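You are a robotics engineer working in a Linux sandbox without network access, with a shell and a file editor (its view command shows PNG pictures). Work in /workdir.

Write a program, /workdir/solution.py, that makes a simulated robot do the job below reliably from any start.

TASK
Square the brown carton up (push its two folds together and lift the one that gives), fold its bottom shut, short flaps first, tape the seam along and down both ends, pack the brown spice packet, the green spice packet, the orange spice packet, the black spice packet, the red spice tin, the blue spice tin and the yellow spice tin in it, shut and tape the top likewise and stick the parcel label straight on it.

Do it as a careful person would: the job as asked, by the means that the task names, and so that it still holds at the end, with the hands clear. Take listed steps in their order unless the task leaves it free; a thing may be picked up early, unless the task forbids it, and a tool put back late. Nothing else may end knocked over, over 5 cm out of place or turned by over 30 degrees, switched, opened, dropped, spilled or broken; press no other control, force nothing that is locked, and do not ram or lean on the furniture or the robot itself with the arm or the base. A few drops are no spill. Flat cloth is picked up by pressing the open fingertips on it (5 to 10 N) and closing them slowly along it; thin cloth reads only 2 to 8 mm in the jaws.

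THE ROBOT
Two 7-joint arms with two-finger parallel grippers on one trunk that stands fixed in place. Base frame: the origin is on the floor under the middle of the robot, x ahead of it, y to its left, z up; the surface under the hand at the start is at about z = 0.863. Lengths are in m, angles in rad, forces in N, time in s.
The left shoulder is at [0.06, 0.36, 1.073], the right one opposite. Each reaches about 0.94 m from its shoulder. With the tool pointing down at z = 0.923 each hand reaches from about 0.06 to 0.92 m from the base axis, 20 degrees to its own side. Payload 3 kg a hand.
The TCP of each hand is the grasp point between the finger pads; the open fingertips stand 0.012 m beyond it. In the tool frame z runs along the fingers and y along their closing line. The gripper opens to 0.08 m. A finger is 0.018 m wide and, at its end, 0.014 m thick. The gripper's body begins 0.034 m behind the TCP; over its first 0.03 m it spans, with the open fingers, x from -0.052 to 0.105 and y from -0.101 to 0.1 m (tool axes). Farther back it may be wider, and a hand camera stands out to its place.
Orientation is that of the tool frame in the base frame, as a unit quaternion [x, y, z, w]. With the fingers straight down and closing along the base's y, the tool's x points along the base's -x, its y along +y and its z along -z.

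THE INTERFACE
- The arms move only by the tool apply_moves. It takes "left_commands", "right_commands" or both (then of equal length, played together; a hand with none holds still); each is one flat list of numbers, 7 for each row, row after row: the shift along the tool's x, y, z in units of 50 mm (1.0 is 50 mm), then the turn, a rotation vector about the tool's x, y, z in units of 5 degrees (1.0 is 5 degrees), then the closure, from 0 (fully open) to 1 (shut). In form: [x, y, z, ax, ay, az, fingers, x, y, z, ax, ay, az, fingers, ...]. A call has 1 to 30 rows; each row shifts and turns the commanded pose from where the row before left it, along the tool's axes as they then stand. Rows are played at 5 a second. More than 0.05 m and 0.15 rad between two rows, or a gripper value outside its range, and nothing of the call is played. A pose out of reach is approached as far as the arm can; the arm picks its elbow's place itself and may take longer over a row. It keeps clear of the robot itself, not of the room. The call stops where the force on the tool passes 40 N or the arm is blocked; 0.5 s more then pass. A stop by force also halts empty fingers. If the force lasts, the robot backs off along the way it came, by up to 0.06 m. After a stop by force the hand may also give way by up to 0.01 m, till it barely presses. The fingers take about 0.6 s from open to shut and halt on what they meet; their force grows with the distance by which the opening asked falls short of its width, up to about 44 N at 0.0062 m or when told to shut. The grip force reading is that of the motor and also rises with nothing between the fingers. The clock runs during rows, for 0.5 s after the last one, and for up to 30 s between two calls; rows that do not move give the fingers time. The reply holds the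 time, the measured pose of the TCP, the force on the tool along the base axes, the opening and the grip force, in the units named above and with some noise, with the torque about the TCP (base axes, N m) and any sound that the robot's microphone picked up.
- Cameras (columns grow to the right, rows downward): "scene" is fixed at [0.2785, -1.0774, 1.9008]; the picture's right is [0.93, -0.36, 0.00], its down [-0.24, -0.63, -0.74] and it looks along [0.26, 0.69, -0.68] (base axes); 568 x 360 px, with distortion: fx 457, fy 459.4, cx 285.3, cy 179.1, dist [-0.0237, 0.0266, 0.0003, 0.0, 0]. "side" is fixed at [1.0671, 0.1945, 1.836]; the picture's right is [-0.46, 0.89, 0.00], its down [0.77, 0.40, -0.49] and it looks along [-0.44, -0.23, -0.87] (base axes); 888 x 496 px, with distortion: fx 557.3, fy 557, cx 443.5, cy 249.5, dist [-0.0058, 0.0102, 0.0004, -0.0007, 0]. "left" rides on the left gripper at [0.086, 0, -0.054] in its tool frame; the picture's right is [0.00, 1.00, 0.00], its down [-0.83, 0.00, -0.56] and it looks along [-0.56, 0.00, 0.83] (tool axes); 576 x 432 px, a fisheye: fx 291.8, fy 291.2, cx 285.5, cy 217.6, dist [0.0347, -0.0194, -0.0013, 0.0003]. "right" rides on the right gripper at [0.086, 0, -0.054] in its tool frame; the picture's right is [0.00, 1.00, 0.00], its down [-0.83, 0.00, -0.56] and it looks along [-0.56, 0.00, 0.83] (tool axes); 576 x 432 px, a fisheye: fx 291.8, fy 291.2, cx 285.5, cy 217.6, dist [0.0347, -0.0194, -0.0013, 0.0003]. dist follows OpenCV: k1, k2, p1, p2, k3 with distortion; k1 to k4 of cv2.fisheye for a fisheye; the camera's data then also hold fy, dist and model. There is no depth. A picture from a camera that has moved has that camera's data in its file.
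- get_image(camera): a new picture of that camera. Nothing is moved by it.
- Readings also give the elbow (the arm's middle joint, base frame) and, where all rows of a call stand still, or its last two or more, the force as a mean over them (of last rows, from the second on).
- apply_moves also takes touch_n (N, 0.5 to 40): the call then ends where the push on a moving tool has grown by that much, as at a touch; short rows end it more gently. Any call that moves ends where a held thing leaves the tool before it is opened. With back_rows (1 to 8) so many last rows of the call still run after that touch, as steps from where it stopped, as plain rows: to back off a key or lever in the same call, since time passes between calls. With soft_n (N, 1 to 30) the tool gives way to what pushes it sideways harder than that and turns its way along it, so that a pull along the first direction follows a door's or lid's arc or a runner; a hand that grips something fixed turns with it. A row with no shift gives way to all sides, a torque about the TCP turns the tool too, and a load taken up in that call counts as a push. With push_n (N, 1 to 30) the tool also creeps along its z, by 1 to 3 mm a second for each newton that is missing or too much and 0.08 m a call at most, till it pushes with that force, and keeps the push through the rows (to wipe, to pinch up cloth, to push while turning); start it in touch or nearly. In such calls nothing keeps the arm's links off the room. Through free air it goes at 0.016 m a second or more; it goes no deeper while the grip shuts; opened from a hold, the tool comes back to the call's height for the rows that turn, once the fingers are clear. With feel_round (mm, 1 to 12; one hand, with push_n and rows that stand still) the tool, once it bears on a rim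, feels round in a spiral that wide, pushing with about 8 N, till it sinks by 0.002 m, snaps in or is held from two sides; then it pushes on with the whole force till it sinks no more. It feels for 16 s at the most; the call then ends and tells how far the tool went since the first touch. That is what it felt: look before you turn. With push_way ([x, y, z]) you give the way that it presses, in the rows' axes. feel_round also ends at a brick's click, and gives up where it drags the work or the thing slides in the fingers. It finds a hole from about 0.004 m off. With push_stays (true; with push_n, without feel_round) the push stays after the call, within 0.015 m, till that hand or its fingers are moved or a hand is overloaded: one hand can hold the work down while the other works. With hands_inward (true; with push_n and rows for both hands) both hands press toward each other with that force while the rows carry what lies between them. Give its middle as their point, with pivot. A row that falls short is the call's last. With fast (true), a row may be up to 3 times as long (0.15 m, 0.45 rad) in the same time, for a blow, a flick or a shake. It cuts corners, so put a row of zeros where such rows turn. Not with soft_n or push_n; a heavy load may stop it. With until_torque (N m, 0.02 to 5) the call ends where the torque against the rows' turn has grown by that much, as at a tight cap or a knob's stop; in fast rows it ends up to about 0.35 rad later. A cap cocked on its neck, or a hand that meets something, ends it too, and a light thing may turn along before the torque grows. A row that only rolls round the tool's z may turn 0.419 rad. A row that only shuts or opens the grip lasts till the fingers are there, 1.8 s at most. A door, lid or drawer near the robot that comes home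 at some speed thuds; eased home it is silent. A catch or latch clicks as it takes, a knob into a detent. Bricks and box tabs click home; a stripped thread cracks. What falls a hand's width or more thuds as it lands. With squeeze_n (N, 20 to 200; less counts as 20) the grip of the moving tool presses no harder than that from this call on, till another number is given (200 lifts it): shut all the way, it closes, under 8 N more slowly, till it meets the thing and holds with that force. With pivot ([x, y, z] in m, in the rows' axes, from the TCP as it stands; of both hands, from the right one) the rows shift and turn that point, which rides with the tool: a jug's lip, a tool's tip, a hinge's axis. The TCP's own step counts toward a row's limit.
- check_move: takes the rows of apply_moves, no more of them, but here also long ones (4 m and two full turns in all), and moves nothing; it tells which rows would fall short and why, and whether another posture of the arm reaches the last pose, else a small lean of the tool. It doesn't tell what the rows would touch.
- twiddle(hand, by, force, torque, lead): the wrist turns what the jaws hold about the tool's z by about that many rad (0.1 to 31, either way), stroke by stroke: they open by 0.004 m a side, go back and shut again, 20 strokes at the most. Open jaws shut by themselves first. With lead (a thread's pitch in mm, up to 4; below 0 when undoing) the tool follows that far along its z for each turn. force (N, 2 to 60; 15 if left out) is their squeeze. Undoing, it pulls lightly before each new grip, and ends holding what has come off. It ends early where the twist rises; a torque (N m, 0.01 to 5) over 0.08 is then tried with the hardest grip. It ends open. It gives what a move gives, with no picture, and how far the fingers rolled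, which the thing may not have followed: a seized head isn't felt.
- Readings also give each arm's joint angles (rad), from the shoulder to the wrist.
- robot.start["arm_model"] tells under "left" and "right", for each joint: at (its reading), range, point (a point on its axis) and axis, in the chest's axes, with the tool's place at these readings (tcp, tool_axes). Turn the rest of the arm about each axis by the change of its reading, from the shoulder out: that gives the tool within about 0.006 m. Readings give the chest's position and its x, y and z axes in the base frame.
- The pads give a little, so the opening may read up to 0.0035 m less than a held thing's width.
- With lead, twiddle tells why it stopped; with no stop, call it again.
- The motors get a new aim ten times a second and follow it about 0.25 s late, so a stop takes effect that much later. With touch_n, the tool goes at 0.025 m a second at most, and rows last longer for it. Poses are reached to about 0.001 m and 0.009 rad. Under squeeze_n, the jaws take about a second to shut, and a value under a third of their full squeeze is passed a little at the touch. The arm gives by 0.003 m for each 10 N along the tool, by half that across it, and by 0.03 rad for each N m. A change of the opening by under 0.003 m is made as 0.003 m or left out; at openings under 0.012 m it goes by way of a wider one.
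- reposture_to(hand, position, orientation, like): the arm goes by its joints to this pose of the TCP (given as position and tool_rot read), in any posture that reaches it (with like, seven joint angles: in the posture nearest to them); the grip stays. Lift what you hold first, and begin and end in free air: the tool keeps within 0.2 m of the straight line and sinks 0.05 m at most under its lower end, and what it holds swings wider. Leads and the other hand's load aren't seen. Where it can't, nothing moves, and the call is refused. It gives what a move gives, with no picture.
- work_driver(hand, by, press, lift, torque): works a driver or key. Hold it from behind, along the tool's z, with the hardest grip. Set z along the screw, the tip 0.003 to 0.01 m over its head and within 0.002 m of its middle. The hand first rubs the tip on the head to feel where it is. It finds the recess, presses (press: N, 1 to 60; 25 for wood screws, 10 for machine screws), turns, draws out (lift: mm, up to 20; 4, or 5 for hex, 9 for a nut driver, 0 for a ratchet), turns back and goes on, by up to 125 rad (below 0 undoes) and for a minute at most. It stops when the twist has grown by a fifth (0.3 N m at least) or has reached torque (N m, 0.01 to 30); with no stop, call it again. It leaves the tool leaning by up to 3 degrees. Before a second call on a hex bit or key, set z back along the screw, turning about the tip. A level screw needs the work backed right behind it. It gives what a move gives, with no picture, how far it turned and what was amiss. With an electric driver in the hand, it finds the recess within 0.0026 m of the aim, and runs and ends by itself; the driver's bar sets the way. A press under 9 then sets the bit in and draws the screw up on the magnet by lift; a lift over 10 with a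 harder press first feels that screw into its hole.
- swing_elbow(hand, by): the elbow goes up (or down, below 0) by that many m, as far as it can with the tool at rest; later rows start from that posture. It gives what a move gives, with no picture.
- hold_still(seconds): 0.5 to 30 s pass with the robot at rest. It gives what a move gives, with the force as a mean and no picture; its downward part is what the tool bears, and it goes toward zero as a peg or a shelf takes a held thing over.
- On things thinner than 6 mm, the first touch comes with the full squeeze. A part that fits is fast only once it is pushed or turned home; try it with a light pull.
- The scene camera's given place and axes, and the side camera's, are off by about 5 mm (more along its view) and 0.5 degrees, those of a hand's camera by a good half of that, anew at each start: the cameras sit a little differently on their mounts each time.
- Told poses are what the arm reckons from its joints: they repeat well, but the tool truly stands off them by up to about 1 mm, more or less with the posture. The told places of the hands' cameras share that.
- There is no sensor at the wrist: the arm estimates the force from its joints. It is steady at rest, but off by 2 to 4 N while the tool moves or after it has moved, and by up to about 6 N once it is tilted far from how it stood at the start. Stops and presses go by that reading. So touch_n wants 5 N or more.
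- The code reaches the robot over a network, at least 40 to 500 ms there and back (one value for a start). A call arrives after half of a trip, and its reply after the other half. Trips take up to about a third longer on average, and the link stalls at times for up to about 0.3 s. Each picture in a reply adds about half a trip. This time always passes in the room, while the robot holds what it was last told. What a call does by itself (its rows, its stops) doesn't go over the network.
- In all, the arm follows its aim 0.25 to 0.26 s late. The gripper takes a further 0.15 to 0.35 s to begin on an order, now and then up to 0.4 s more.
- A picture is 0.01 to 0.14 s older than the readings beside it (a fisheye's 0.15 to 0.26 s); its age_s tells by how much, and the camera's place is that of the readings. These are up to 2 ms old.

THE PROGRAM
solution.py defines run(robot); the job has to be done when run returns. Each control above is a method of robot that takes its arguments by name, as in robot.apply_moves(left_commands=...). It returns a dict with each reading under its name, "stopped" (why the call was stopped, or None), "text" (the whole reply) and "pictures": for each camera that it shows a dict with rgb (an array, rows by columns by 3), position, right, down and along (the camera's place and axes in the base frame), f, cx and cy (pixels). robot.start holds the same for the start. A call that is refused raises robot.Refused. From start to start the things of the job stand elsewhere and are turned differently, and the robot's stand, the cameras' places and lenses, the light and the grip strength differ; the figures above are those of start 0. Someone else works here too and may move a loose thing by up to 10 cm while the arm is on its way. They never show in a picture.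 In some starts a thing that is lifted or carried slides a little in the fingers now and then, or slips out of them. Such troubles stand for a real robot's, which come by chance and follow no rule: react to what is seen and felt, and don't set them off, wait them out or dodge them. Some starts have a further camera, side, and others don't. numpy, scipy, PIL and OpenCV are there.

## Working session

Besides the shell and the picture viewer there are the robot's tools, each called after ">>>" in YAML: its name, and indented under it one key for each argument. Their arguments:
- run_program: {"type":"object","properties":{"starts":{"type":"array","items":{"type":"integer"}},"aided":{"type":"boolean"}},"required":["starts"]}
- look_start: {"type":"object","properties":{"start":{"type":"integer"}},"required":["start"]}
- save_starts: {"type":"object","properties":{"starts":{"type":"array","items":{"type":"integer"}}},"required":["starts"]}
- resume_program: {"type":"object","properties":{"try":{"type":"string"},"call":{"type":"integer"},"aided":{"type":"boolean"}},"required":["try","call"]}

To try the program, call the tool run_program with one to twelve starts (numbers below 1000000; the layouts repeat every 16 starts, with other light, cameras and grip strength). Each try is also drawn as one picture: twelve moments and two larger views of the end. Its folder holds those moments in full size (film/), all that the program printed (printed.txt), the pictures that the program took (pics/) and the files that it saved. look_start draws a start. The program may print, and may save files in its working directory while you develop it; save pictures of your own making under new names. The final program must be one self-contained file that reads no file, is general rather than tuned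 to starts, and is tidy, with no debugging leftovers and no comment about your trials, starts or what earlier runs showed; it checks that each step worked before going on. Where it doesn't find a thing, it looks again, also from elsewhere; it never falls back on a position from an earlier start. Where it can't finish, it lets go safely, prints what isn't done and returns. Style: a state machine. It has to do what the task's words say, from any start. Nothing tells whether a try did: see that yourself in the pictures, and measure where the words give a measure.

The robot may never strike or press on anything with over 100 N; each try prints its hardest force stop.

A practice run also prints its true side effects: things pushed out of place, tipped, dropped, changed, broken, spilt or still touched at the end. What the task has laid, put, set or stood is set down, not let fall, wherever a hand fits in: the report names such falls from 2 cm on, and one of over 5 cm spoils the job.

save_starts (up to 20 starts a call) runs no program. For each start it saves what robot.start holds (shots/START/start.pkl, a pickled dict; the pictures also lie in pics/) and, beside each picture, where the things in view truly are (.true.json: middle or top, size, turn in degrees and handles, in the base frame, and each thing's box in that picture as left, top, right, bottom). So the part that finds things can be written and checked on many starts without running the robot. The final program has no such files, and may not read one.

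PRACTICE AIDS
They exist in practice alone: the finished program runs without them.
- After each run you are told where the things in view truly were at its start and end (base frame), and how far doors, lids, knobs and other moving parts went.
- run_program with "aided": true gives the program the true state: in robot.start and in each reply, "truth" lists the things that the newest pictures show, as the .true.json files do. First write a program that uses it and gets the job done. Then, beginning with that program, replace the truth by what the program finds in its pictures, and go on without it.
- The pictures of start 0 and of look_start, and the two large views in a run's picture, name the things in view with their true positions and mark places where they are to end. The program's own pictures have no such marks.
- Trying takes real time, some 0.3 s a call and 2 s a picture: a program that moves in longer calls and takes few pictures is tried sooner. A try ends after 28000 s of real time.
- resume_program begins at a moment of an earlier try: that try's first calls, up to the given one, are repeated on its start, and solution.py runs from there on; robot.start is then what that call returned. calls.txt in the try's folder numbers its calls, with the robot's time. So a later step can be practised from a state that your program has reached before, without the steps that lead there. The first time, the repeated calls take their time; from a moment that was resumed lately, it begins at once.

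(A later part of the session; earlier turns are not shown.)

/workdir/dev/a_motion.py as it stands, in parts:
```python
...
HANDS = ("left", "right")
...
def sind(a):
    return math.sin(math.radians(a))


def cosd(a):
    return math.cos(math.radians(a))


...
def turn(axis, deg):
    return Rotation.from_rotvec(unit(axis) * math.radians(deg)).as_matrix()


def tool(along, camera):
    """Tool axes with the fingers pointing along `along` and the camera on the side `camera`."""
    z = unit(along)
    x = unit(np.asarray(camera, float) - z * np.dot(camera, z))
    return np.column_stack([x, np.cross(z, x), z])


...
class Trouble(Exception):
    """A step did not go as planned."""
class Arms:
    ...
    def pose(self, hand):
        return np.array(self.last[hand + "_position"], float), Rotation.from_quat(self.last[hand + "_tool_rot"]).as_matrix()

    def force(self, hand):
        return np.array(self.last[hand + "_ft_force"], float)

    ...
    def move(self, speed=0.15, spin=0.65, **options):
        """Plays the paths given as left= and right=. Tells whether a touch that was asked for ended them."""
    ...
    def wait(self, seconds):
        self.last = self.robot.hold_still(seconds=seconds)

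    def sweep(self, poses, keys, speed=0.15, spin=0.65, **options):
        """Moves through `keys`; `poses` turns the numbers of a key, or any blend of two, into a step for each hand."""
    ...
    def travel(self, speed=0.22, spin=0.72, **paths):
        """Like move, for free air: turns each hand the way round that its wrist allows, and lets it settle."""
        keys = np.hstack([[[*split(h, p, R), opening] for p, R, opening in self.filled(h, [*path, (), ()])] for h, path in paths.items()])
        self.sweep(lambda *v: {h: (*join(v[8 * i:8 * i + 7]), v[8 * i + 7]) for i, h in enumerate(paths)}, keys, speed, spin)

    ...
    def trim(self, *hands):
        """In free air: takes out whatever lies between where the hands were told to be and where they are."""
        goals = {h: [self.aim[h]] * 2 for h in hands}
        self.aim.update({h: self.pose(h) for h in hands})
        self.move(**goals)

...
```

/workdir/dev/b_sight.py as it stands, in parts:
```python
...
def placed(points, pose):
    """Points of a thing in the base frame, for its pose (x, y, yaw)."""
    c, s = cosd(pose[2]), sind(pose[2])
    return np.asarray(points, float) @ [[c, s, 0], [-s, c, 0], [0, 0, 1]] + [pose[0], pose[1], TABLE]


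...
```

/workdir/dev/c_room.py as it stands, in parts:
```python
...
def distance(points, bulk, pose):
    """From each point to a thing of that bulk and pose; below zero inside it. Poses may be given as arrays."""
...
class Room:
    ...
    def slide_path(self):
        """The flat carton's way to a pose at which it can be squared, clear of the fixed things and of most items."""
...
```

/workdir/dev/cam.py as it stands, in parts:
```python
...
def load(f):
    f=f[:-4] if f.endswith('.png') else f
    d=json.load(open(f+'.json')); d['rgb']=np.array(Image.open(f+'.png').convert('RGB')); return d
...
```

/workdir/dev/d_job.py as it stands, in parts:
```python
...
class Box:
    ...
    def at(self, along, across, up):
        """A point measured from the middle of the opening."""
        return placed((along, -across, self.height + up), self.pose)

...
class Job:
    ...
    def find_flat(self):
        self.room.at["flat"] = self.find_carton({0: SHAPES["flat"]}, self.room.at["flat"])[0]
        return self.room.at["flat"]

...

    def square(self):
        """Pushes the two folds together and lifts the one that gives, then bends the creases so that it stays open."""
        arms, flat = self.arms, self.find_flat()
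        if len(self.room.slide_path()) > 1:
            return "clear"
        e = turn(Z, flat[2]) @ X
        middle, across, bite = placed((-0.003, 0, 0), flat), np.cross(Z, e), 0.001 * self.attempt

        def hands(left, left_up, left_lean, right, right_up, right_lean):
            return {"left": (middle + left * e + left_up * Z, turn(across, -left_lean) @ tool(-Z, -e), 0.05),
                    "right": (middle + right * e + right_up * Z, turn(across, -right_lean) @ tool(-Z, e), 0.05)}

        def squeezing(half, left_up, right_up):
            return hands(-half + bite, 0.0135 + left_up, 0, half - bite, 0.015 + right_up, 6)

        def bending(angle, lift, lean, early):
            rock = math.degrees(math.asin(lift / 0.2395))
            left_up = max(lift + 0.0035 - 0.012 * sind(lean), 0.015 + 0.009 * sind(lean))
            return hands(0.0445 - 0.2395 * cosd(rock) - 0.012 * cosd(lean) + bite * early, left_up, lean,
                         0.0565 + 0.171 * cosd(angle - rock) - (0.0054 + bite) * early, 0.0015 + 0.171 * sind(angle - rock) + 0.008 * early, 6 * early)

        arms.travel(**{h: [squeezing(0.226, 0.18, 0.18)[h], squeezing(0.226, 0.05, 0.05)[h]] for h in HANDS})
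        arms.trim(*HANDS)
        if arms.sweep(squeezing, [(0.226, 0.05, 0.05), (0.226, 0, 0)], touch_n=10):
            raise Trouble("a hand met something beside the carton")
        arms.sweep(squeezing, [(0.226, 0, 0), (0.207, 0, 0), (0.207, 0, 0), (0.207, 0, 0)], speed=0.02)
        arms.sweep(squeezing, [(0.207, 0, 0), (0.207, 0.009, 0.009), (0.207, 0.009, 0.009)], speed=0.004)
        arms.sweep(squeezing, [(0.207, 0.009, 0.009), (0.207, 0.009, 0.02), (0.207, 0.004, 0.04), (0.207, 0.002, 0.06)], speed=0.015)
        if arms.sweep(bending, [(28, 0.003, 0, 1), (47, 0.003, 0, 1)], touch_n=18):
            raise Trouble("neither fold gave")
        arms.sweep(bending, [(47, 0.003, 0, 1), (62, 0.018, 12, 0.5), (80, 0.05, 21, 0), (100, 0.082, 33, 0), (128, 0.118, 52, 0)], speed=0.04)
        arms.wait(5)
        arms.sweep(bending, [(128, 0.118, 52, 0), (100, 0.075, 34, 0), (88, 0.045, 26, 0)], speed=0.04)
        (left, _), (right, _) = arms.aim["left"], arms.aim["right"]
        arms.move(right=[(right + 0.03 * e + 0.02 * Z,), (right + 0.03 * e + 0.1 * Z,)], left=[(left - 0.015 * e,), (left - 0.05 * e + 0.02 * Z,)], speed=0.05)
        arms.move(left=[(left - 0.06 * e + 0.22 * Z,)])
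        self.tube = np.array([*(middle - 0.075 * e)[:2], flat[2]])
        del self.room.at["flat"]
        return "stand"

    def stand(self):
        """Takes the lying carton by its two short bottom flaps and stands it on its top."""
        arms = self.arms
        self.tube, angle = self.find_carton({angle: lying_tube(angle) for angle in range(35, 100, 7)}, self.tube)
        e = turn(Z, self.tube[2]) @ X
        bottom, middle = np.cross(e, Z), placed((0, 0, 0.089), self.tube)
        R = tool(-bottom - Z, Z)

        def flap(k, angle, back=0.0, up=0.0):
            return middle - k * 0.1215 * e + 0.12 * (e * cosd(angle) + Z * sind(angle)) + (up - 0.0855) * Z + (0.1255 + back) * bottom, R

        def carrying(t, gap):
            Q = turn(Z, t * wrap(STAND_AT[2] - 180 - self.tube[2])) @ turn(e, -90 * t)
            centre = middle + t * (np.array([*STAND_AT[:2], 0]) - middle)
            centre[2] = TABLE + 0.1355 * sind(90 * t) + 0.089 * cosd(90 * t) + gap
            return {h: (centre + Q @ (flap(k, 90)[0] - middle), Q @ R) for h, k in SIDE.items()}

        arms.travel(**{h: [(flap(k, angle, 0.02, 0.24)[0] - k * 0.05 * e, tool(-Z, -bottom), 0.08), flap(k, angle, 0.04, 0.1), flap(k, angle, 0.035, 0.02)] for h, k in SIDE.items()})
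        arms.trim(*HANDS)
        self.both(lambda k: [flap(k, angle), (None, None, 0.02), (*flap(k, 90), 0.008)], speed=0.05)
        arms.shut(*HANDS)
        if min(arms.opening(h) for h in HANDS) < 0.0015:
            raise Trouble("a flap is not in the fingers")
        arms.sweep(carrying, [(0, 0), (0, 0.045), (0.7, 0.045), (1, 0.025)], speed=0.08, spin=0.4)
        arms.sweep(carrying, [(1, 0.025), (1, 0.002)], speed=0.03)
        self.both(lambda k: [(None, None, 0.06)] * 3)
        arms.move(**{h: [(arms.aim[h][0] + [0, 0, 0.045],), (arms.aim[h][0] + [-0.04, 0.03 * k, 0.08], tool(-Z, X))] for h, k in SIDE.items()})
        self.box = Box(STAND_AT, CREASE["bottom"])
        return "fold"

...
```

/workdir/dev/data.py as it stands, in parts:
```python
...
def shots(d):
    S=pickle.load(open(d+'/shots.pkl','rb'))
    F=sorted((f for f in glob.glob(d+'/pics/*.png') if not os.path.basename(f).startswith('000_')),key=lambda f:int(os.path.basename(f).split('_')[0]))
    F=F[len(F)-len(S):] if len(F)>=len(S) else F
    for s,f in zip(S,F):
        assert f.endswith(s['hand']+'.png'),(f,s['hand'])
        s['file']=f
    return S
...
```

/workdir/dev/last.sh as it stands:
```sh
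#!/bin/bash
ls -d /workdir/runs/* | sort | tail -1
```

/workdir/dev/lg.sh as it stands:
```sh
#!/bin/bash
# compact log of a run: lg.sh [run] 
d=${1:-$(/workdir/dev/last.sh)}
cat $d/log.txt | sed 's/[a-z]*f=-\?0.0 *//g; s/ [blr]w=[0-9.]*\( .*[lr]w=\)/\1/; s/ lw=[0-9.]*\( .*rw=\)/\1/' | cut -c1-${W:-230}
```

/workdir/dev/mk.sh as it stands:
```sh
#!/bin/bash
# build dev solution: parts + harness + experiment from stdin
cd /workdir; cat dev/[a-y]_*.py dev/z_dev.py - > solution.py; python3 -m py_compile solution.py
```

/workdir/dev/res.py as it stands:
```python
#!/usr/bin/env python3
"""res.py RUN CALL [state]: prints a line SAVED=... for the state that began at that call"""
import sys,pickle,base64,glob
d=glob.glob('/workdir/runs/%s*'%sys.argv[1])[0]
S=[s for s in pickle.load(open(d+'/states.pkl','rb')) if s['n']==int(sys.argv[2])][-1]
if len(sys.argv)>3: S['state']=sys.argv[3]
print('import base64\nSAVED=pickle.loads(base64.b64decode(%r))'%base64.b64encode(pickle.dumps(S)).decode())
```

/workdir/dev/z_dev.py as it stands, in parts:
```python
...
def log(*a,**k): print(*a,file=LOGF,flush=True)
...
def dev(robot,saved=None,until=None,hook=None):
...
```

```bash
cd /workdir
(dev/res.py 048 30; cat <<'E'
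def run(robot):
    def hook(j,r):
        def square():
            arms=j.arms; flat=j.room.at['flat']; e=turn(Z,flat[2])@X; across=np.cross(Z,e); middle=placed((-0.005,0,0),flat)
            def H(half,lz,ll,rz,rl):
                o={}
                for h,k,z,lean in (('left',-1,lz,ll),('right',1,rz,rl)):
                    R=turn(across,k*lean)@tool(-Z,k*e)
                    o[h]=(middle+k*half*e+z*Z-R@[-0.009,0,0.012],R,0.05)
                return o
            arms.travel(**{h:[H(0.22,0.15,0,0.15,0)[h],H(0.22,0.04,0,0.04,0)[h]] for h in HANDS}); arms.trim(*HANDS)
            def ang(): return [t['now'] for t in r.now if t['name'].endswith(('left wall','right wall'))]+[180-t['now'] for t in r.now if t['name'].endswith('back wall')]
            for lz,ll,rz,rl in ((0.0015,0,0.003,-6),(0.0015,0,0.003,0),(0.0015,3,0.003,-3),(0.0035,4,0.0095,4)):
                log('-- trial',lz,ll,rz,rl)
                r.quiet=True
                arms.sweep(H,[(0.22,lz+0.01,ll,rz+0.01,rl),(0.212,lz,ll,rz,rl)],speed=0.03); arms.trim(*HANDS)
                for half in (0.202,0.199,0.196,0.193,0.19):
                    r.quiet=True
                    arms.sweep(H,[(half+0.003,lz,ll,rz,rl)]+[(half,lz,ll,rz,rl)]*4,speed=0.02); r.quiet=False
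                    arms.sweep(H,[(half,lz,ll,rz,rl),(half,lz+0.001,ll,rz+0.006,rl),(half,lz+0.001,ll,rz+0.006,rl),(half,lz+0.001,ll,rz+0.006,rl)],speed=0.008)
                    a=max(ang() or [0]); f=arms.force('left')@-e
                    log('   tilt L %.1f R %.1f'%tuple(math.degrees(math.asin(arms.pose(h)[1][:,2]@e))*k for h,k in (('left',1),('right',-1))),'F %.1f ang %.1f'%(f,a))
                    r.quiet=True
                    arms.sweep(H,[(half,lz+0.001,ll,rz+0.006,rl),(half,lz,ll,rz,rl),(half,lz,ll,rz,rl)],speed=0.008)
                    if a>3 or f>27: break
                r.quiet=False
                arms.sweep(H,[(half,lz,ll,rz,rl),(0.22,lz,ll,rz,rl),(0.22,lz+0.01,ll,rz+0.01,rl)],speed=0.03)
            raise Halt
        j.square=square
    dev(robot,SAVED,hook=hook)
E
) | dev/mk.sh
```

```text
(no output)
```

>>> resume_program:
  try: "048_start18"
  call: 33
  aided: true

```text
start 18: the program ran to its end; ended at 208 s after 54 calls; force stops 0; side effects: none; picture: runs/049_start18/film.png
truly, at the start (base frame, m): brown carton middle [0.689, -0.019, 0.865], turned -90.0 degrees; spice packet middle [0.726, 0.163, 0.882], turned -81.0 degrees; brown carton inside top [0.644, -0.019, 0.951], turned -90.0 degrees; spice packet middle [0.905, 0.153, 0.882], turned -33.0 degrees; spice packet middle [0.818, 0.232, 0.882], turned -5.0 degrees; spice packet middle [0.631, 0.359, 0.882], turned -154.0 degrees; spice tin middle [0.589, 0.224, 0.882], turned 125.0 degrees; spice tin middle [0.443, 0.213, 0.882], turned -155.0 degrees; spice tin middle [0.667, 0.278, 0.882], turned -15.0 degrees; parcel label middle [0.746, -0.591, 0.938], turned -89.0 degrees; brown carton back bottom flap middle [0.596, -0.19, 0.875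], turned to 0.0 degrees (shut 90.0, open 0.0); brown carton right bottom flap middle [0.601, -0.225, 0.868], turned to -0.0 degrees (shut 90.0, open 0.0); brown carton front bottom flap middle [0.595, -0.02, 0.865], turned to 0.0 degrees (shut 90.0, open 0.0); brown carton left bottom flap middle [0.598, 0.015, 0.872], turned to 0.0 degrees (shut 90.0, open 0.0); brown carton back wall middle [0.69, -0.189, 0.875], turned to 178.0 degrees (shut 90.0, open 0.0); brown carton left wall middle [0.688, 0.016, 0.872], turned to 2.0 degrees (shut 90.0, open 0.0)
truly, at the end (base frame, m): brown carton middle [0.615, 0.005, 0.865], turned -103.0 degrees; spice packet middle [0.726, 0.163, 0.882], turned -81.0 degrees; brown carton inside top [0.571, 0.015, 0.951], turned -103.0 degrees; spice packet middle [0.51, 0.307, 0.882], turned -90.0 degrees; spice packet middle [0.818, 0.232, 0.882], turned -5.0 degrees; spice packet middle [0.631, 0.359, 0.882], turned -154.0 degrees; spice tin middle [0.589, 0.224, 0.882], turned 125.0 degrees; spice tin middle [0.443, 0.213, 0.882], turned -155.0 degrees; spice tin middle [0.667, 0.278, 0.882], turned -15.0 degrees; parcel label middle [0.746, -0.591, 0.938], turned -89.0 degrees; brown carton left wall middle [0.623, 0.039, 0.872], turned to 2.0 degrees (shut 90.0, open 0.0); brown carton right wall middle [0.568, -0.195, 0.868], turned to 2.0 degrees (shut 90.0, open 0.0); brown carton left bottom flap middle [0.535, 0.059, 0.872], turned to 0.0 degrees (shut 90.0, open 0.0); brown carton left top flap middle [0.71, 0.018, 0.872], turned to 0.0 degrees (shut 90.0, open 0.0); brown carton right top flap middle [0.656, -0.216, 0.868], turned to 0.0 degrees (shut 90.0, open 0.0); brown carton right bottom flap middle [0.481,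 -0.175, 0.868], turned to -0.0 degrees (shut 90.0, open 0.0)
truly, parts that move: brown carton back bottom flap turns from 90 (shut) to 0 (open) degrees: 0 at the start, 0 to 0 on the way, 0 at the end; brown carton right bottom flap turns from 90 (shut) to 0 (open) degrees: -0 at the start, -0 to -0 on the way, -0 at the end; brown carton front bottom flap turns from 90 (shut) to 0 (open) degrees: 0 at the start, 0 to 0 on the way, 0 at the end; brown carton left bottom flap turns from 90 (shut) to 0 (open) degrees: 0 at the start, 0 to 0 on the way, 0 at the end; brown carton back wall turns from 90 (shut) to 0 (open) degrees: 178 at the start, 176.3 to 178 on the way, 178 at the end; brown carton left wall turns from 90 (shut) to 0 (open) degrees: 2 at the start, 2 to 3.7 on the way, 2 at the end; brown carton left top flap turns from 90 (shut) to 0 (open) degrees: 0 at the start, 0 to 0 on the way, 0 at the end; brown carton right top flap turns from 90 (shut) to 0 (open) degrees: -0 at the start, -0 to -0 on the way, 0 at the end
```

```bash
cd /workdir; W=180 dev/lg.sh
```

```text
#31 hold_still t90 L(0.5306,0.2085,1.3141) F(-0.8,-0.6,1.6) o0.0795 R(0.5291,-0.2107,1.3056) F(-0.7,-0.8,-1.2) o0.0799 C(0.615,0.005,0.865) y-103 t0 rw=2.0  
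#32  t97 L(0.6472,0.1442,0.9158) F(1.6,-1.9,1.8) o0.0515 R(0.5410,-0.3003,0.9081) F(-0.2,0.3,-0.5) o0.0488 C(0.615,0.005,0.865) y-103 t0 rw=2.0  
#33  t98 L(0.6478,0.1452,0.9149) F(1.0,-2.5,2.1) o0.0515 R(0.5441,-0.3011,0.9153) F(-0.3,0.9,-2.2) o0.0488 C(0.615,0.005,0.865) y-103 t0 rw=2.0  
-- trial 0.0015 0 0.003 -6
#37  t107 L(0.6455,0.1303,0.8773) F(2.3,5.9,1.8) o0.0515 R(0.5477,-0.2855,0.8843) F(-2.3,-7.8,-2.1) o0.0488 C(0.616,0.005,0.867) y-103 t1 rw=2.0  
   tilt L -0.2 R -6.1 F 6.3 ang 2.0
#40  t113 L(0.6452,0.1308,0.8763) F(4.5,12.1,0.6) o0.0515 R(0.5483,-0.2845,0.8844) F(-4.5,-13.4,-1.8) o0.0492 C(0.615,0.006,0.866) y-103 t1 rw=2.0  
   tilt L -0.5 R -6.2 F 12.8 ang 2.0
#43  t120 L(0.6463,0.1307,0.8765) F(4.7,18.0,2.1) o0.0515 R(0.5485,-0.2844,0.8839) F(-4.5,-20.0,-1.2) o0.0492 C(0.616,0.006,0.865) y-103 t0 rw=3.6  
   tilt L -0.6 R -6.4 F 18.6 ang 3.6
#45  t125 L(0.6487,0.1440,0.8863) F(0.4,-0.7,0.3) o0.0515 R(0.5442,-0.3009,0.8889) F(0.7,0.5,-2.0) o0.0488 C(0.615,0.004,0.865) y-103 t0 rw=2.0  
-- trial 0.0015 0 0.003 0
#49  t132 L(0.6447,0.1296,0.8766) F(1.8,4.6,1.6) o0.0515 R(0.5476,-0.2865,0.8831) F(-2.1,-6.6,-0.6) o0.0488 C(0.615,0.004,0.866) y-103 t1 rw=2.0  
   tilt L -0.1 R -0.1 F 4.9 ang 2.0
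#52  t139 L(0.6446,0.1296,0.8766) F(3.2,10.5,2.5) o0.0515 R(0.5480,-0.2864,0.8824) F(-2.4,-12.1,-1.2) o0.0492 C(0.615,0.004,0.866) y-103 t1 rw=2.0  
   tilt L -0.3 R -0.2 F 11.0 ang 2.0
#55  t146 L(0.6452,0.1299,0.8768) F(4.9,16.1,0.6) o0.0515 R(0.5481,-0.2859,0.8827) F(-4.2,-18.4,0.1) o0.0492 C(0.615,0.005,0.865) y-103 t0 rw=3.6  
   tilt L -0.5 R -0.5 F 16.8 ang 3.6
#57  t150 L(0.6479,0.1441,0.8864) F(-0.5,-1.3,0.8) o0.0515 R(0.5443,-0.3020,0.8881) F(-0.1,1.2,-1.6) o0.0488 C(0.615,0.004,0.865) y-103 t0 rw=2.0  
-- trial 0.0015 3 0.003 -3
#61  t158 L(0.6449,0.1306,0.8758) F(2.0,5.1,2.0) o0.0515 R(0.5478,-0.2860,0.8844) F(-1.2,-5.7,-0.7) o0.0492 C(0.614,0.005,0.867) y-103 t1 rw=2.0  
   tilt L 2.8 R -3.1 F 5.4 ang 2.0
#64  t164 L(0.6456,0.1304,0.8760) F(2.5,12.1,2.4) o0.0515 R(0.5486,-0.2858,0.8837) F(-2.7,-11.9,-0.8) o0.0492 C(0.615,0.005,0.866) y-103 t1 rw=2.0  
   tilt L 2.6 R -3.2 F 12.4 ang 2.0
#67  t171 L(0.6460,0.1310,0.8760) F(4.9,17.7,2.4) o0.0515 R(0.5488,-0.2849,0.8837) F(-4.6,-20.8,0.4) o0.0492 C(0.615,0.006,0.865) y-103 t0 rw=3.7  
   tilt L 2.4 R -3.3 F 18.4 ang 3.7
#69  t176 L(0.6479,0.1451,0.8857) F(1.4,-0.5,1.1) o0.0515 R(0.5443,-0.3015,0.8887) F(0.0,0.2,-0.9) o0.0488 C(0.615,0.004,0.865) y-103 t0 rw=2.0  
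-- trial 0.0035 4 0.0095 4
#73  t183 L(0.6441,0.1309,0.8783) F(2.7,6.3,1.7) o0.0515 R(0.5482,-0.2872,0.8895) F(-2.7,-6.0,-1.6) o0.0488 C(0.615,0.004,0.866) y-103 t0 rw=2.0  
   tilt L 3.9 R 3.7 F 6.7 ang 2.0
#76  t190 L(0.6443,0.1309,0.8775) F(3.2,12.1,1.2) o0.0515 R(0.5479,-0.2867,0.8893) F(-2.2,-10.6,-2.0) o0.0492 C(0.615,0.005,0.868) y-103 t0 rw=2.0  
   tilt L 3.7 R 3.6 F 12.5 ang 2.0
#79  t196 L(0.6452,0.1315,0.8774) F(4.6,18.4,1.6) o0.0515 R(0.5486,-0.2860,0.8889) F(-4.6,-18.1,-1.1) o0.0492 C(0.615,0.006,0.867) y-103 t0 rw=2.0  
   tilt L 3.5 R 3.4 F 19.0 ang 2.0
#82  t203 L(0.6454,0.1318,0.8780) F(4.8,23.5,0.0) o0.0515 R(0.5495,-0.2858,0.8885) F(-5.8,-23.6,0.3) o0.0492 C(0.616,0.006,0.866) y-103 t1 rw=3.5  
   tilt L 3.3 R 3.2 F 24.0 ang 3.5
#84  t208 L(0.6475,0.1461,0.8873) F(0.7,-2.1,2.2) o0.0515 R(0.5444,-0.3031,0.8935) F(-0.2,0.5,-0.3) o0.0488 C(0.615,0.005,0.865) y-103 t0 rw=2.0  
== end @84
```

```bash
cd /workdir
python3 - <<'E'
s=open('dev/d_job.py').read()
a=s.index('    def square(self):'); b=s.index('    def stand(self):')
s=s[:a]+'''    def square(self):
        """Pushes the two folds together and lifts the one that gives, then bends the creases so that it stays open."""
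        arms, flat = self.arms, self.find_flat()
        if len(self.room.slide_path()) > 1:
            return "clear"
        e = turn(Z, flat[2]) @ X
        middle, across = placed((-0.0045, 0, 0), flat), np.cross(Z, e)

        def folds(angle, bite, up=0.0):
            """The hands at the folds for that angle of the walls. Late on, the left fold is lifted to leave its hand room."""
            lift, lean, early = (np.interp(angle, (2, 47, 62, 80, 100, 128), values) for values in
                                 ((0, 0.003, 0.018, 0.05, 0.082, 0.118), (0, 0, 12, 21, 33, 52), (1, 1, 0.5, 0, 0, 0)))
            rock = math.degrees(math.asin(lift / 0.2395))
            left = (0.0375 - 0.2395 * cosd(rock) - 0.012 * cosd(lean) + bite) * e
            left[2] = max(lift + 0.0035 - 0.012 * sind(lean), 0.0135 + min(lift, 0.0015) + 0.009 * sind(lean))
            right = (0.0495 + 0.171 * cosd(angle - rock) - 0.0054 * early - bite) * e
            right[2] = 0.0015 + 0.171 * sind(angle - rock) + 0.008 * early
            return {"left": (middle + left + up * Z, turn(across, -lean) @ tool(-Z, -e), 0.05),
                    "right": (middle + right + up * Z, turn(across, -6 * early) @ tool(-Z, e), 0.05)}

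        arms.travel(**{h: [folds(2, -0.012, up)[h] for up in (0.18, 0.05)] for h in HANDS})
        arms.trim(*HANDS)
        if arms.sweep(folds, [(2, -0.012, 0.05), (2, -0.012, 0)], touch_n=10):
            raise Trouble("a hand met something beside the carton")
        arms.sweep(folds, [(2, -0.012)] + [(2, 0.007)] * 4, speed=0.02)
        squeeze = (arms.force("right") - arms.force("left")) @ e / 2
        if squeeze < 4:
            raise Trouble("the hands are not at the folds")
        bite = 0.007 + (min(25 + 3 * self.attempt, 31) - squeeze) / 2000
        arms.sweep(folds, [(2, 0.007), (2, bite), (2, bite), (5, bite)], speed=0.008)
        arms.sweep(folds, [(5, bite), (9, bite), (14, 0.85 * bite), (21, 0.6 * bite), (28, 0.35 * bite), (47, 0.001)], speed=0.025)
        arms.sweep(folds, [(47, 0.001), (62, 0), (80, 0), (100, 0), (128, 0)], speed=0.04)
        arms.wait(5)
        arms.sweep(folds, [(128, 0), (100, 0), (84, 0)], speed=0.04)
        (left, _), (right, _) = arms.aim["left"], arms.aim["right"]
        arms.move(right=[(right + 0.03 * e + 0.02 * Z,), (right + 0.03 * e + 0.1 * Z,)], left=[(left - 0.015 * e,), (left - 0.05 * e + 0.02 * Z,)], speed=0.05)
        arms.move(left=[(left - 0.06 * e + 0.22 * Z,)])
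        self.tube = np.array([*(middle - 0.082 * e)[:2], flat[2]])
        del self.room.at["flat"]
        return "stand"

'''+s[b:]
open('dev/d_job.py','w').write(s)
E
grep -n "128\|88" dev/old_job.txt | head; cat runs/010_start12/log.txt | cut -c1-200 | tail -22
```

```text
126:        roll([(-0.15, -0.065, -5), (-0.128, -0.065, -5), (-0.128, -0.065, -5), (-0.128, -0.005, -5), (-0.134, 0.008, -5)], speed=0.04)
#1 img right C(0.591,0.000,0.865) y-101 t0 bw=90.2 lbf=0.0 ltf=0.0 lw=89.8 rbf=-0.0 rtf=-0.0 rw=89.8
#2  t74 R(0.5675,-0.1279,1.0572) F(-1.1,3.2,-1.4) o0.0500 C(0.591,0.000,0.865) y-101 t0 bbf=0.1 btf=0.1 bw=100.1 lbf=0.0 ltf=0.0 lw=79.9 rw=79.9  
#3  t75 R(0.5677,-0.1282,1.0675) F(-0.8,2.0,-0.8) o0.0500 C(0.591,0.000,0.865) y-101 t0 bbf=0.1 btf=0.1 bw=103.8 lbf=0.0 ltf=0.0 lw=76.2 rw=76.2  
#4  t76 R(0.5675,-0.1281,1.0775) F(-1.1,1.8,-1.2) o0.0500 C(0.591,0.000,0.865) y-101 t0 bbf=0.1 btf=0.1 bw=103.8 lbf=0.0 ltf=0.0 lw=76.2 rw=76.2  
#5  t78 R(0.5672,-0.1282,1.1378) F(-0.4,2.3,-1.3) o0.0500 C(0.591,0.000,0.865) y-101 t0 bbf=0.1 btf=0.1 bw=103.8 lbf=0.0 ltf=0.0 lw=76.2 rw=76.2  
#6 hold_still t88 L(0.6251,0.1792,0.8965) F(-0.5,-3.3,-1.9) o0.0500 R(0.5671,-0.1281,1.1373) F(-0.4,2.5,-1.2) o0.0500 C(0.591,0.000,0.865) y-101 t0 bbf=0.1 btf=0.1 bw=103.8 lbf=0.0 ltf=0.0 lw=76.2 rw=
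#7 hold_still t99 L(0.6251,0.1792,0.8965) F(-0.6,-3.2,-1.9) o0.0500 R(0.5671,-0.1281,1.1373) F(-0.4,2.6,-1.2) o0.0500 C(0.591,0.000,0.865) y-101 t0 bbf=0.1 btf=0.1 bw=103.8 lbf=0.0 ltf=0.0 lw=76.2 rw=
#8 hold_still t110 L(0.6251,0.1792,0.8965) F(-0.6,-3.3,-1.8) o0.0500 R(0.5671,-0.1281,1.1373) F(-0.5,2.5,-1.3) o0.0500 C(0.591,0.000,0.865) y-101 t0 bbf=0.1 btf=0.1 bw=103.8 lbf=0.0 ltf=0.0 lw=76.2 rw
#9 img scene C(0.591,0.000,0.865) y-101 t0 bbf=0.1 btf=0.1 bw=103.8 lbf=0.0 ltf=0.0 lw=76.2 rw=76.2
```

```bash
cd /workdir; (dev/res.py 048 30; echo "def run(robot): dev(robot,SAVED)") | dev/mk.sh
```

```text
(no output)
```

>>> resume_program:
  try: "048_start18"
  call: 33
  aided: true

```text
start 18: the program ran to its end; ended at 186 s after 34 calls; force stops 0; side effects: none; picture: runs/050_start18/film.png
truly, at the start (base frame, m): brown carton middle [0.689, -0.019, 0.865], turned -90.0 degrees; spice packet middle [0.726, 0.163, 0.882], turned -81.0 degrees; brown carton inside top [0.644, -0.019, 0.951], turned -90.0 degrees; spice packet middle [0.905, 0.153, 0.882], turned -33.0 degrees; spice packet middle [0.818, 0.232, 0.882], turned -5.0 degrees; spice packet middle [0.631, 0.359, 0.882], turned -154.0 degrees; spice tin middle [0.589, 0.224, 0.882], turned 125.0 degrees; spice tin middle [0.443, 0.213, 0.882], turned -155.0 degrees; spice tin middle [0.667, 0.278, 0.882], turned -15.0 degrees; parcel label middle [0.746, -0.591, 0.938], turned -89.0 degrees; brown carton back bottom flap middle [0.596, -0.19, 0.875], turned to 0.0 degrees (shut 90.0, open 0.0); brown carton right bottom flap middle [0.601, -0.225, 0.868], turned to -0.0 degrees (shut 90.0, open 0.0); brown carton front bottom flap middle [0.595, -0.02, 0.865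], turned to 0.0 degrees (shut 90.0, open 0.0); brown carton left bottom flap middle [0.598, 0.015, 0.872], turned to 0.0 degrees (shut 90.0, open 0.0); brown carton back wall middle [0.69, -0.189, 0.875], turned to 178.0 degrees (shut 90.0, open 0.0); brown carton left wall middle [0.688, 0.016, 0.872], turned to 2.0 degrees (shut 90.0, open 0.0)
truly, at the end (base frame, m): brown carton middle [0.412, -0.003, 0.999], turned -90.0 degrees; spice packet middle [0.726, 0.163, 0.882], turned -81.0 degrees; brown carton inside top [0.499, -0.003, 1.044], turned -90.0 degrees; spice packet middle [0.51, 0.307, 0.882], turned -90.0 degrees; spice packet middle [0.818, 0.232, 0.882], turned -5.0 degrees; spice packet middle [0.631, 0.359, 0.882], turned -154.0 degrees; spice tin middle [0.589, 0.224, 0.882], turned 125.0 degrees; spice tin middle [0.443, 0.213, 0.882], turned -155.0 degrees; spice tin middle [0.667, 0.278, 0.882], turned -15.0 degrees; parcel label middle [0.746, -0.591, 0.938], turned -89.0 degrees; brown carton left bottom flap middle [0.499, 0.118, 1.089], turned to 1.4 degrees (shut 90.0, open 0.0); brown carton right bottom flap middle [0.499, -0.125, 1.089], turned to -0.5 degrees (shut 90.0, open 0.0); brown carton left wall middle [0.499, 0.119, 0.999], turned to 89.8 degrees (shut 90.0, open 0.0); brown carton front bottom flap middle [0.412, -0.003, 1.093], turned to 0.0 degrees (shut 90.0, open 0.0); brown carton right wall middle [0.499, -0.125, 0.999], turned to 89.8 degrees (shut 90.0, open 0.0); brown carton back bottom flap middle [0.586, -0.003, 1.093], turned to 0.1 degrees (shut 90.0, open 0.0)
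truly, parts that move: brown carton back bottom flap turns from 90 (shut) to 0 (open) degrees: 0 at the start, 0 to 0.1 on the way, 0.1 at the end; brown carton right bottom flap turns from 90 (shut) to 0 (open) degrees: -0 at the start, -1.2 to 0.8 on the way, -0.5 at the end; brown carton front bottom flap turns from 90 (shut) to 0 (open) degrees: 0 at the start, 0 to 0 on the way, 0 at the end; brown carton left bottom flap turns from 90 (shut) to 0 (open) degrees: 0 at the start, -0.4 to 1.9 on the way, 1.4 at the end; brown carton back wall turns from 90 (shut) to 0 (open) degrees: 178 at the start, 96.8 to 178 on the way, 96.8 at the end; brown carton left wall turns from 90 (shut) to 0 (open) degrees: 2 at the start, 2 to 132.4 on the way, 89.8 at the end; brown carton right wall turns from 90 (shut) to 0 (open) degrees: 2 at the start, 2 to 132.4 on the way, 89.8 at the end; brown carton left top flap turns from 90 (shut) to 0 (open) degrees: 0 at the start, 0 to 0 on the way, 0 at the end
fold: can't find the carton
```

```bash
cd /workdir; W=200 dev/lg.sh | grep -v ' img '
```

```text
#31 hold_still t90 L(0.5304,0.2083,1.3141) F(-0.8,-0.6,1.6) o0.0795 R(0.5290,-0.2105,1.3058) F(-0.7,-0.8,-1.2) o0.0799 C(0.615,0.005,0.865) y-103 t0 rw=2.0  
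== square (bottom, try 0) @31
#32  t92 L(0.5304,0.2083,1.3141) F(-0.8,-0.6,1.6) o0.0795 R(0.5290,-0.2105,1.3058) F(-0.7,-0.6,-1.0) o0.0799 C(0.615,0.005,0.865) y-103 t0 rw=2.0  
-- carton (0.595,-0.083,-103.095) key 0 err(-1,-5,-0.1)
#35  t100 L(0.6469,0.1410,0.9281) F(0.3,-0.7,2.1) o0.0515 R(0.5412,-0.2991,0.9214) F(-0.5,-0.8,-0.1) o0.0502 C(0.615,0.005,0.865) y-103 t0 rw=2.0  
#36  t101 L(0.6466,0.1410,0.9267) F(0.7,-0.1,2.7) o0.0515 R(0.5449,-0.3001,0.9287) F(-1.4,-0.4,-0.9) o0.0502 C(0.615,0.005,0.865) y-103 t0 rw=2.0  
#37  t104 L(0.6469,0.1406,0.8767) F(0.4,0.1,2.4) o0.0515 R(0.5447,-0.2993,0.8784) F(-1.0,0.4,1.4) o0.0502 C(0.615,0.005,0.865) y-103 t0 rw=2.0  
#38  t107 L(0.6446,0.1295,0.8769) F(3.6,12.6,3.3) o0.0515 R(0.5484,-0.2865,0.8787) F(-3.5,-14.6,1.0) o0.0498 C(0.615,0.004,0.865) y-103 t0 rw=2.0  
#39  t111 L(0.6452,0.1293,0.8769) F(6.7,23.9,5.4) o0.0515 R(0.5484,-0.2853,0.8854) F(-4.5,-26.4,-0.6) o0.0498 C(0.616,0.004,0.865) y-103 t0 rw=4.2  
#40  t117 L(0.6448,0.1304,0.8767) F(1.4,2.9,0.4) o0.0515 R(0.5600,-0.2371,0.9976) F(-0.7,-6.0,1.2) o0.0498 C(0.615,0.003,0.865) y-103 t0 rw=46.9  
#41  t122 L(0.6357,0.0948,0.9748) F(1.6,1.1,1.5) o0.0515 R(0.5907,-0.1018,1.0337) F(-1.6,-3.5,0.6) o0.0502 C(0.608,-0.025,0.920) y-103 t28 rw=132.4  
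#42 hold_still t128 L(0.6360,0.0950,0.9747) F(1.5,0.8,1.5) o0.0515 R(0.5908,-0.1021,1.0336) F(-1.4,-3.1,0.4) o0.0502 C(0.608,-0.025,0.920) y-103 t28 rw=132.3  
#43  t132 L(0.6419,0.1218,0.9175) F(1.7,0.8,2.7) o0.0515 R(0.5719,-0.1818,1.0259) F(0.5,0.3,0.6) o0.0502 C(0.610,-0.016,0.865) y-103 t0 rw=83.2  
#44  t135 L(0.6536,0.1695,0.9381) F(0.9,-2.6,1.2) o0.0515 R(0.5657,-0.2110,1.1251) F(0.2,-0.4,-1.1) o0.0502 C(0.610,-0.016,0.865) y-103 t0 rw=83.2  
#45  t138 L(0.6549,0.1799,1.1375) F(0.4,-0.6,2.4) o0.0515 C(0.610,-0.016,0.865) y-103 t0 btf=0.1 rw=83.2  
== stand (bottom, try 0) @45
#46  t140 L(0.5272,0.2094,1.3109) F(0.3,-1.1,1.9) o0.0799 R(0.5311,-0.2090,1.3120) F(0.5,-0.7,1.2) o0.0799 C(0.610,-0.016,0.865) y-103 t0 bbf=0.1 btf=0.1 rw=83.2  
-- carton (0.611,-0.014,-103.355) key 84 err(1,2,-0.4)
#49  t149 L(0.4789,0.1272,1.0046) F(1.5,2.5,-0.9) o0.0799 R(0.4244,-0.1065,1.0058) F(-1.2,-0.1,0.3) o0.0799 C(0.610,-0.016,0.865) y-103 t0 bbf=0.1 rw=83.2  
#50  t150 L(0.4788,0.1270,1.0047) F(1.4,2.4,-0.9) o0.0799 R(0.4245,-0.1066,1.0057) F(-1.1,-0.3,0.2) o0.0799 C(0.610,-0.016,0.865) y-103 t0 bbf=0.1 rw=83.2  
#51  t152 L(0.4804,0.1289,1.0058) F(2.1,1.3,-1.9) o0.0799 R(0.4238,-0.1079,1.0057) F(-0.7,0.3,0.1) o0.0799 C(0.610,-0.016,0.865) y-103 t0 bbf=0.1 rw=83.2  
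#52  t155 L(0.5171,0.1336,0.9859) F(2.3,1.9,-1.1) o0.0079 R(0.4614,-0.1032,0.9867) F(-0.9,-0.8,-2.4) o0.0083 C(0.610,-0.010,0.865) y-105 t0 bbf=0.1 lbf=-0.4 rbf=0.8 rw=85.4  
#53  t157 L(0.5172,0.1335,0.9859) F(2.3,2.9,-1.0) o0.0033 R(0.4614,-0.1033,0.9868) F(-0.6,-1.2,-2.7) o0.0033 C(0.610,-0.014,0.865) y-105 t0 bbf=0.1 lbf=1.5 rbf=-1.2 rw=89.6  
#54  t164 L(0.5349,0.1212,1.1490) F(-0.1,-1.5,3.3) o0.0033 R(0.5349,-0.1216,1.1487) F(-1.4,0.3,-0.4) o0.0033 C(0.412,-0.001,1.025) y-90 t90 bbf=0.1 lbf=1.9 rbf=-1.2 rw=90.1  
#55  t166 L(0.5344,0.1212,1.1270) F(-2.8,-1.1,8.4) o0.0033 R(0.5344,-0.1215,1.1264) F(0.0,-1.0,0.8) o0.0033 C(0.412,-0.001,1.002) y-90 t90 bbf=0.1 lbf=1.7 rbf=-1.0 rw=90.1  
#56  t169 L(0.5348,0.1209,1.1258) F(-0.8,-3.1,5.6) o0.0601 R(0.5345,-0.1213,1.1256) F(-1.5,-1.0,1.2) o0.0597 C(0.412,-0.003,0.999) y-90 t90 bbf=0.1 lbf=1.4 rbf=-0.5 rw=89.8  
#57  t172 L(0.4942,0.1509,1.2054) F(-0.4,-1.3,1.2) o0.0601 R(0.4946,-0.1513,1.2055) F(-0.6,-0.2,-0.5) o0.0597 C(0.412,-0.003,0.999) y-90 t90 bbf=0.1 lbf=1.4 rbf=-0.5 rw=89.8  
== fold (bottom, try 0) @57
#58  t176 L(0.5302,0.2087,1.3122) F(1.0,-0.1,0.2) o0.0779 R(0.5306,-0.2090,1.3119) F(-1.3,-0.1,0.2) o0.0799 C(0.412,-0.003,0.999) y-90 t90 bbf=0.1 lbf=1.4 rbf=-0.5 rw=89.8  
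#61  t183 L(0.4669,0.2393,1.2531) F(0.4,-0.6,2.1) o0.0779 R(0.4663,-0.2793,1.2527) F(-0.7,0.9,0.4) o0.0799 C(0.412,-0.003,0.999) y-90 t90 bbf=0.1 lbf=1.4 rbf=-0.5 rw=89.8  
!! fold: can't find the carton
== end @64
```

```bash
cd /workdir; cat dev/data.py dev/lib.py dev/mont.py; ls runs/050_start18/pics | grep png; python3 - <<'E'
import pickle
for s in pickle.load(open('/workdir/runs/050_start18/shots.pkl','rb')): print(s['n'],s['tag'],s['hand'],s['opening'],s['pic'].keys())
E
```

```text
import pickle,glob,os,numpy as np
from PIL import Image
def shots(d):
    S=pickle.load(open(d+'/shots.pkl','rb'))
    F=sorted((f for f in glob.glob(d+'/pics/*.png') if not os.path.basename(f).startswith('000_')),key=lambda f:int(os.path.basename(f).split('_')[0]))
    F=F[len(F)-len(S):] if len(F)>=len(S) else F
    for s,f in zip(S,F):
        assert f.endswith(s['hand']+'.png'),(f,s['hand'])
        s['file']=f
    return S
def pic(s): return dict(s['pic'],rgb=np.array(Image.open(s['file']).convert('RGB')))
RUNS=[os.path.dirname(f) for f in sorted(glob.glob('/workdir/runs/04[346]_*/shots.pkl'))]
def truth(S,tags=('near','far','yawed','gun','label')):
    T={}
    for s in S:
        if s['tag'] not in tags: break
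        for t in s['truth'] or []:
            if 'centre' in t:
                k=T.setdefault(t['name'],[])
                if not any(np.linalg.norm(np.subtract(t['centre'],u['centre']))<0.004 for u in k): k.append(t)
    return T
import glob,sys
sys.path.insert(0,'/workdir/dev')
exec(''.join(open(f).read() for f in sorted(glob.glob('/workdir/dev/[a-y]_*.py'))))
import sys,glob
from PIL import Image, ImageDraw
# usage: mont.py out cols scale files... ; suffix :r rotates
out,cols,sc=sys.argv[1],int(sys.argv[2]),float(sys.argv[3])
ims=[]
for f in sys.argv[4:]:
    r=f.endswith(':r'); f=f[:-2] if r else f
    im=Image.open(f).convert('RGB')
    if r: im=im.rotate(180)
    im=im.resize((int(im.width*sc),int(im.height*sc)),Image.LANCZOS)
    ImageDraw.Draw(im).text((4,4),f.split('/')[-1],fill=(255,255,0)); ims.append(im)
w=max(i.width for i in ims);h=max(i.height for i in ims)
W=Image.new('RGB',(w*cols,h*((len(ims)+cols-1)//cols)))
for k,im in enumerate(ims): W.paste(im,((k%cols)*w,(k//cols)*h))
W.save(out)
046_right.png
049_left.png
050_right.png
069_left.png
070_right.png
085_left.png
086_right.png
088_left.png
089_right.png
090_scene.png
33 square left 0.0795 dict_keys(['position', 'right', 'down', 'along', 'f', 'cx', 'cy', 'fy', 'dist', 'model', 'age_s'])
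34 square right 0.0799 dict_keys(['position', 'right', 'down', 'along', 'f', 'cx', 'cy', 'fy', 'dist', 'model', 'age_s'])
47 stand left 0.0799 dict_keys(['position', 'right', 'down', 'along', 'f', 'cx', 'cy', 'fy', 'dist', 'model', 'age_s'])
48 stand right 0.0799 dict_keys(['position', 'right', 'down', 'along', 'f', 'cx', 'cy', 'fy', 'dist', 'model', 'age_s'])
59 fold left 0.0779 dict_keys(['position', 'right', 'down', 'along', 'f', 'cx', 'cy', 'fy', 'dist', 'model', 'age_s'])
60 fold right 0.0799 dict_keys(['position', 'right', 'down', 'along', 'f', 'cx', 'cy', 'fy', 'dist', 'model', 'age_s'])
62 fold left 0.0779 dict_keys(['position', 'right', 'down', 'along', 'f', 'cx', 'cy', 'fy', 'dist', 'model', 'age_s'])
63 fold right 0.0799 dict_keys(['position', 'right', 'down', 'along', 'f', 'cx', 'cy', 'fy', 'dist', 'model', 'age_s'])
64 fold scene None dict_keys(['position', 'right', 'down', 'along', 'f', 'cx', 'cy', 'fy', 'dist', 'model', 'age_s'])
```

```bash
cd /workdir; p=runs/050_start18/pics; python3 dev/mont.py v/m.png 3 0.75 $p/069_left.png:r $p/070_right.png:r $p/085_left.png:r $p/086_right.png:r $p/088_left.png:r $p/089_right.png:r
```

```text
(no output)
```

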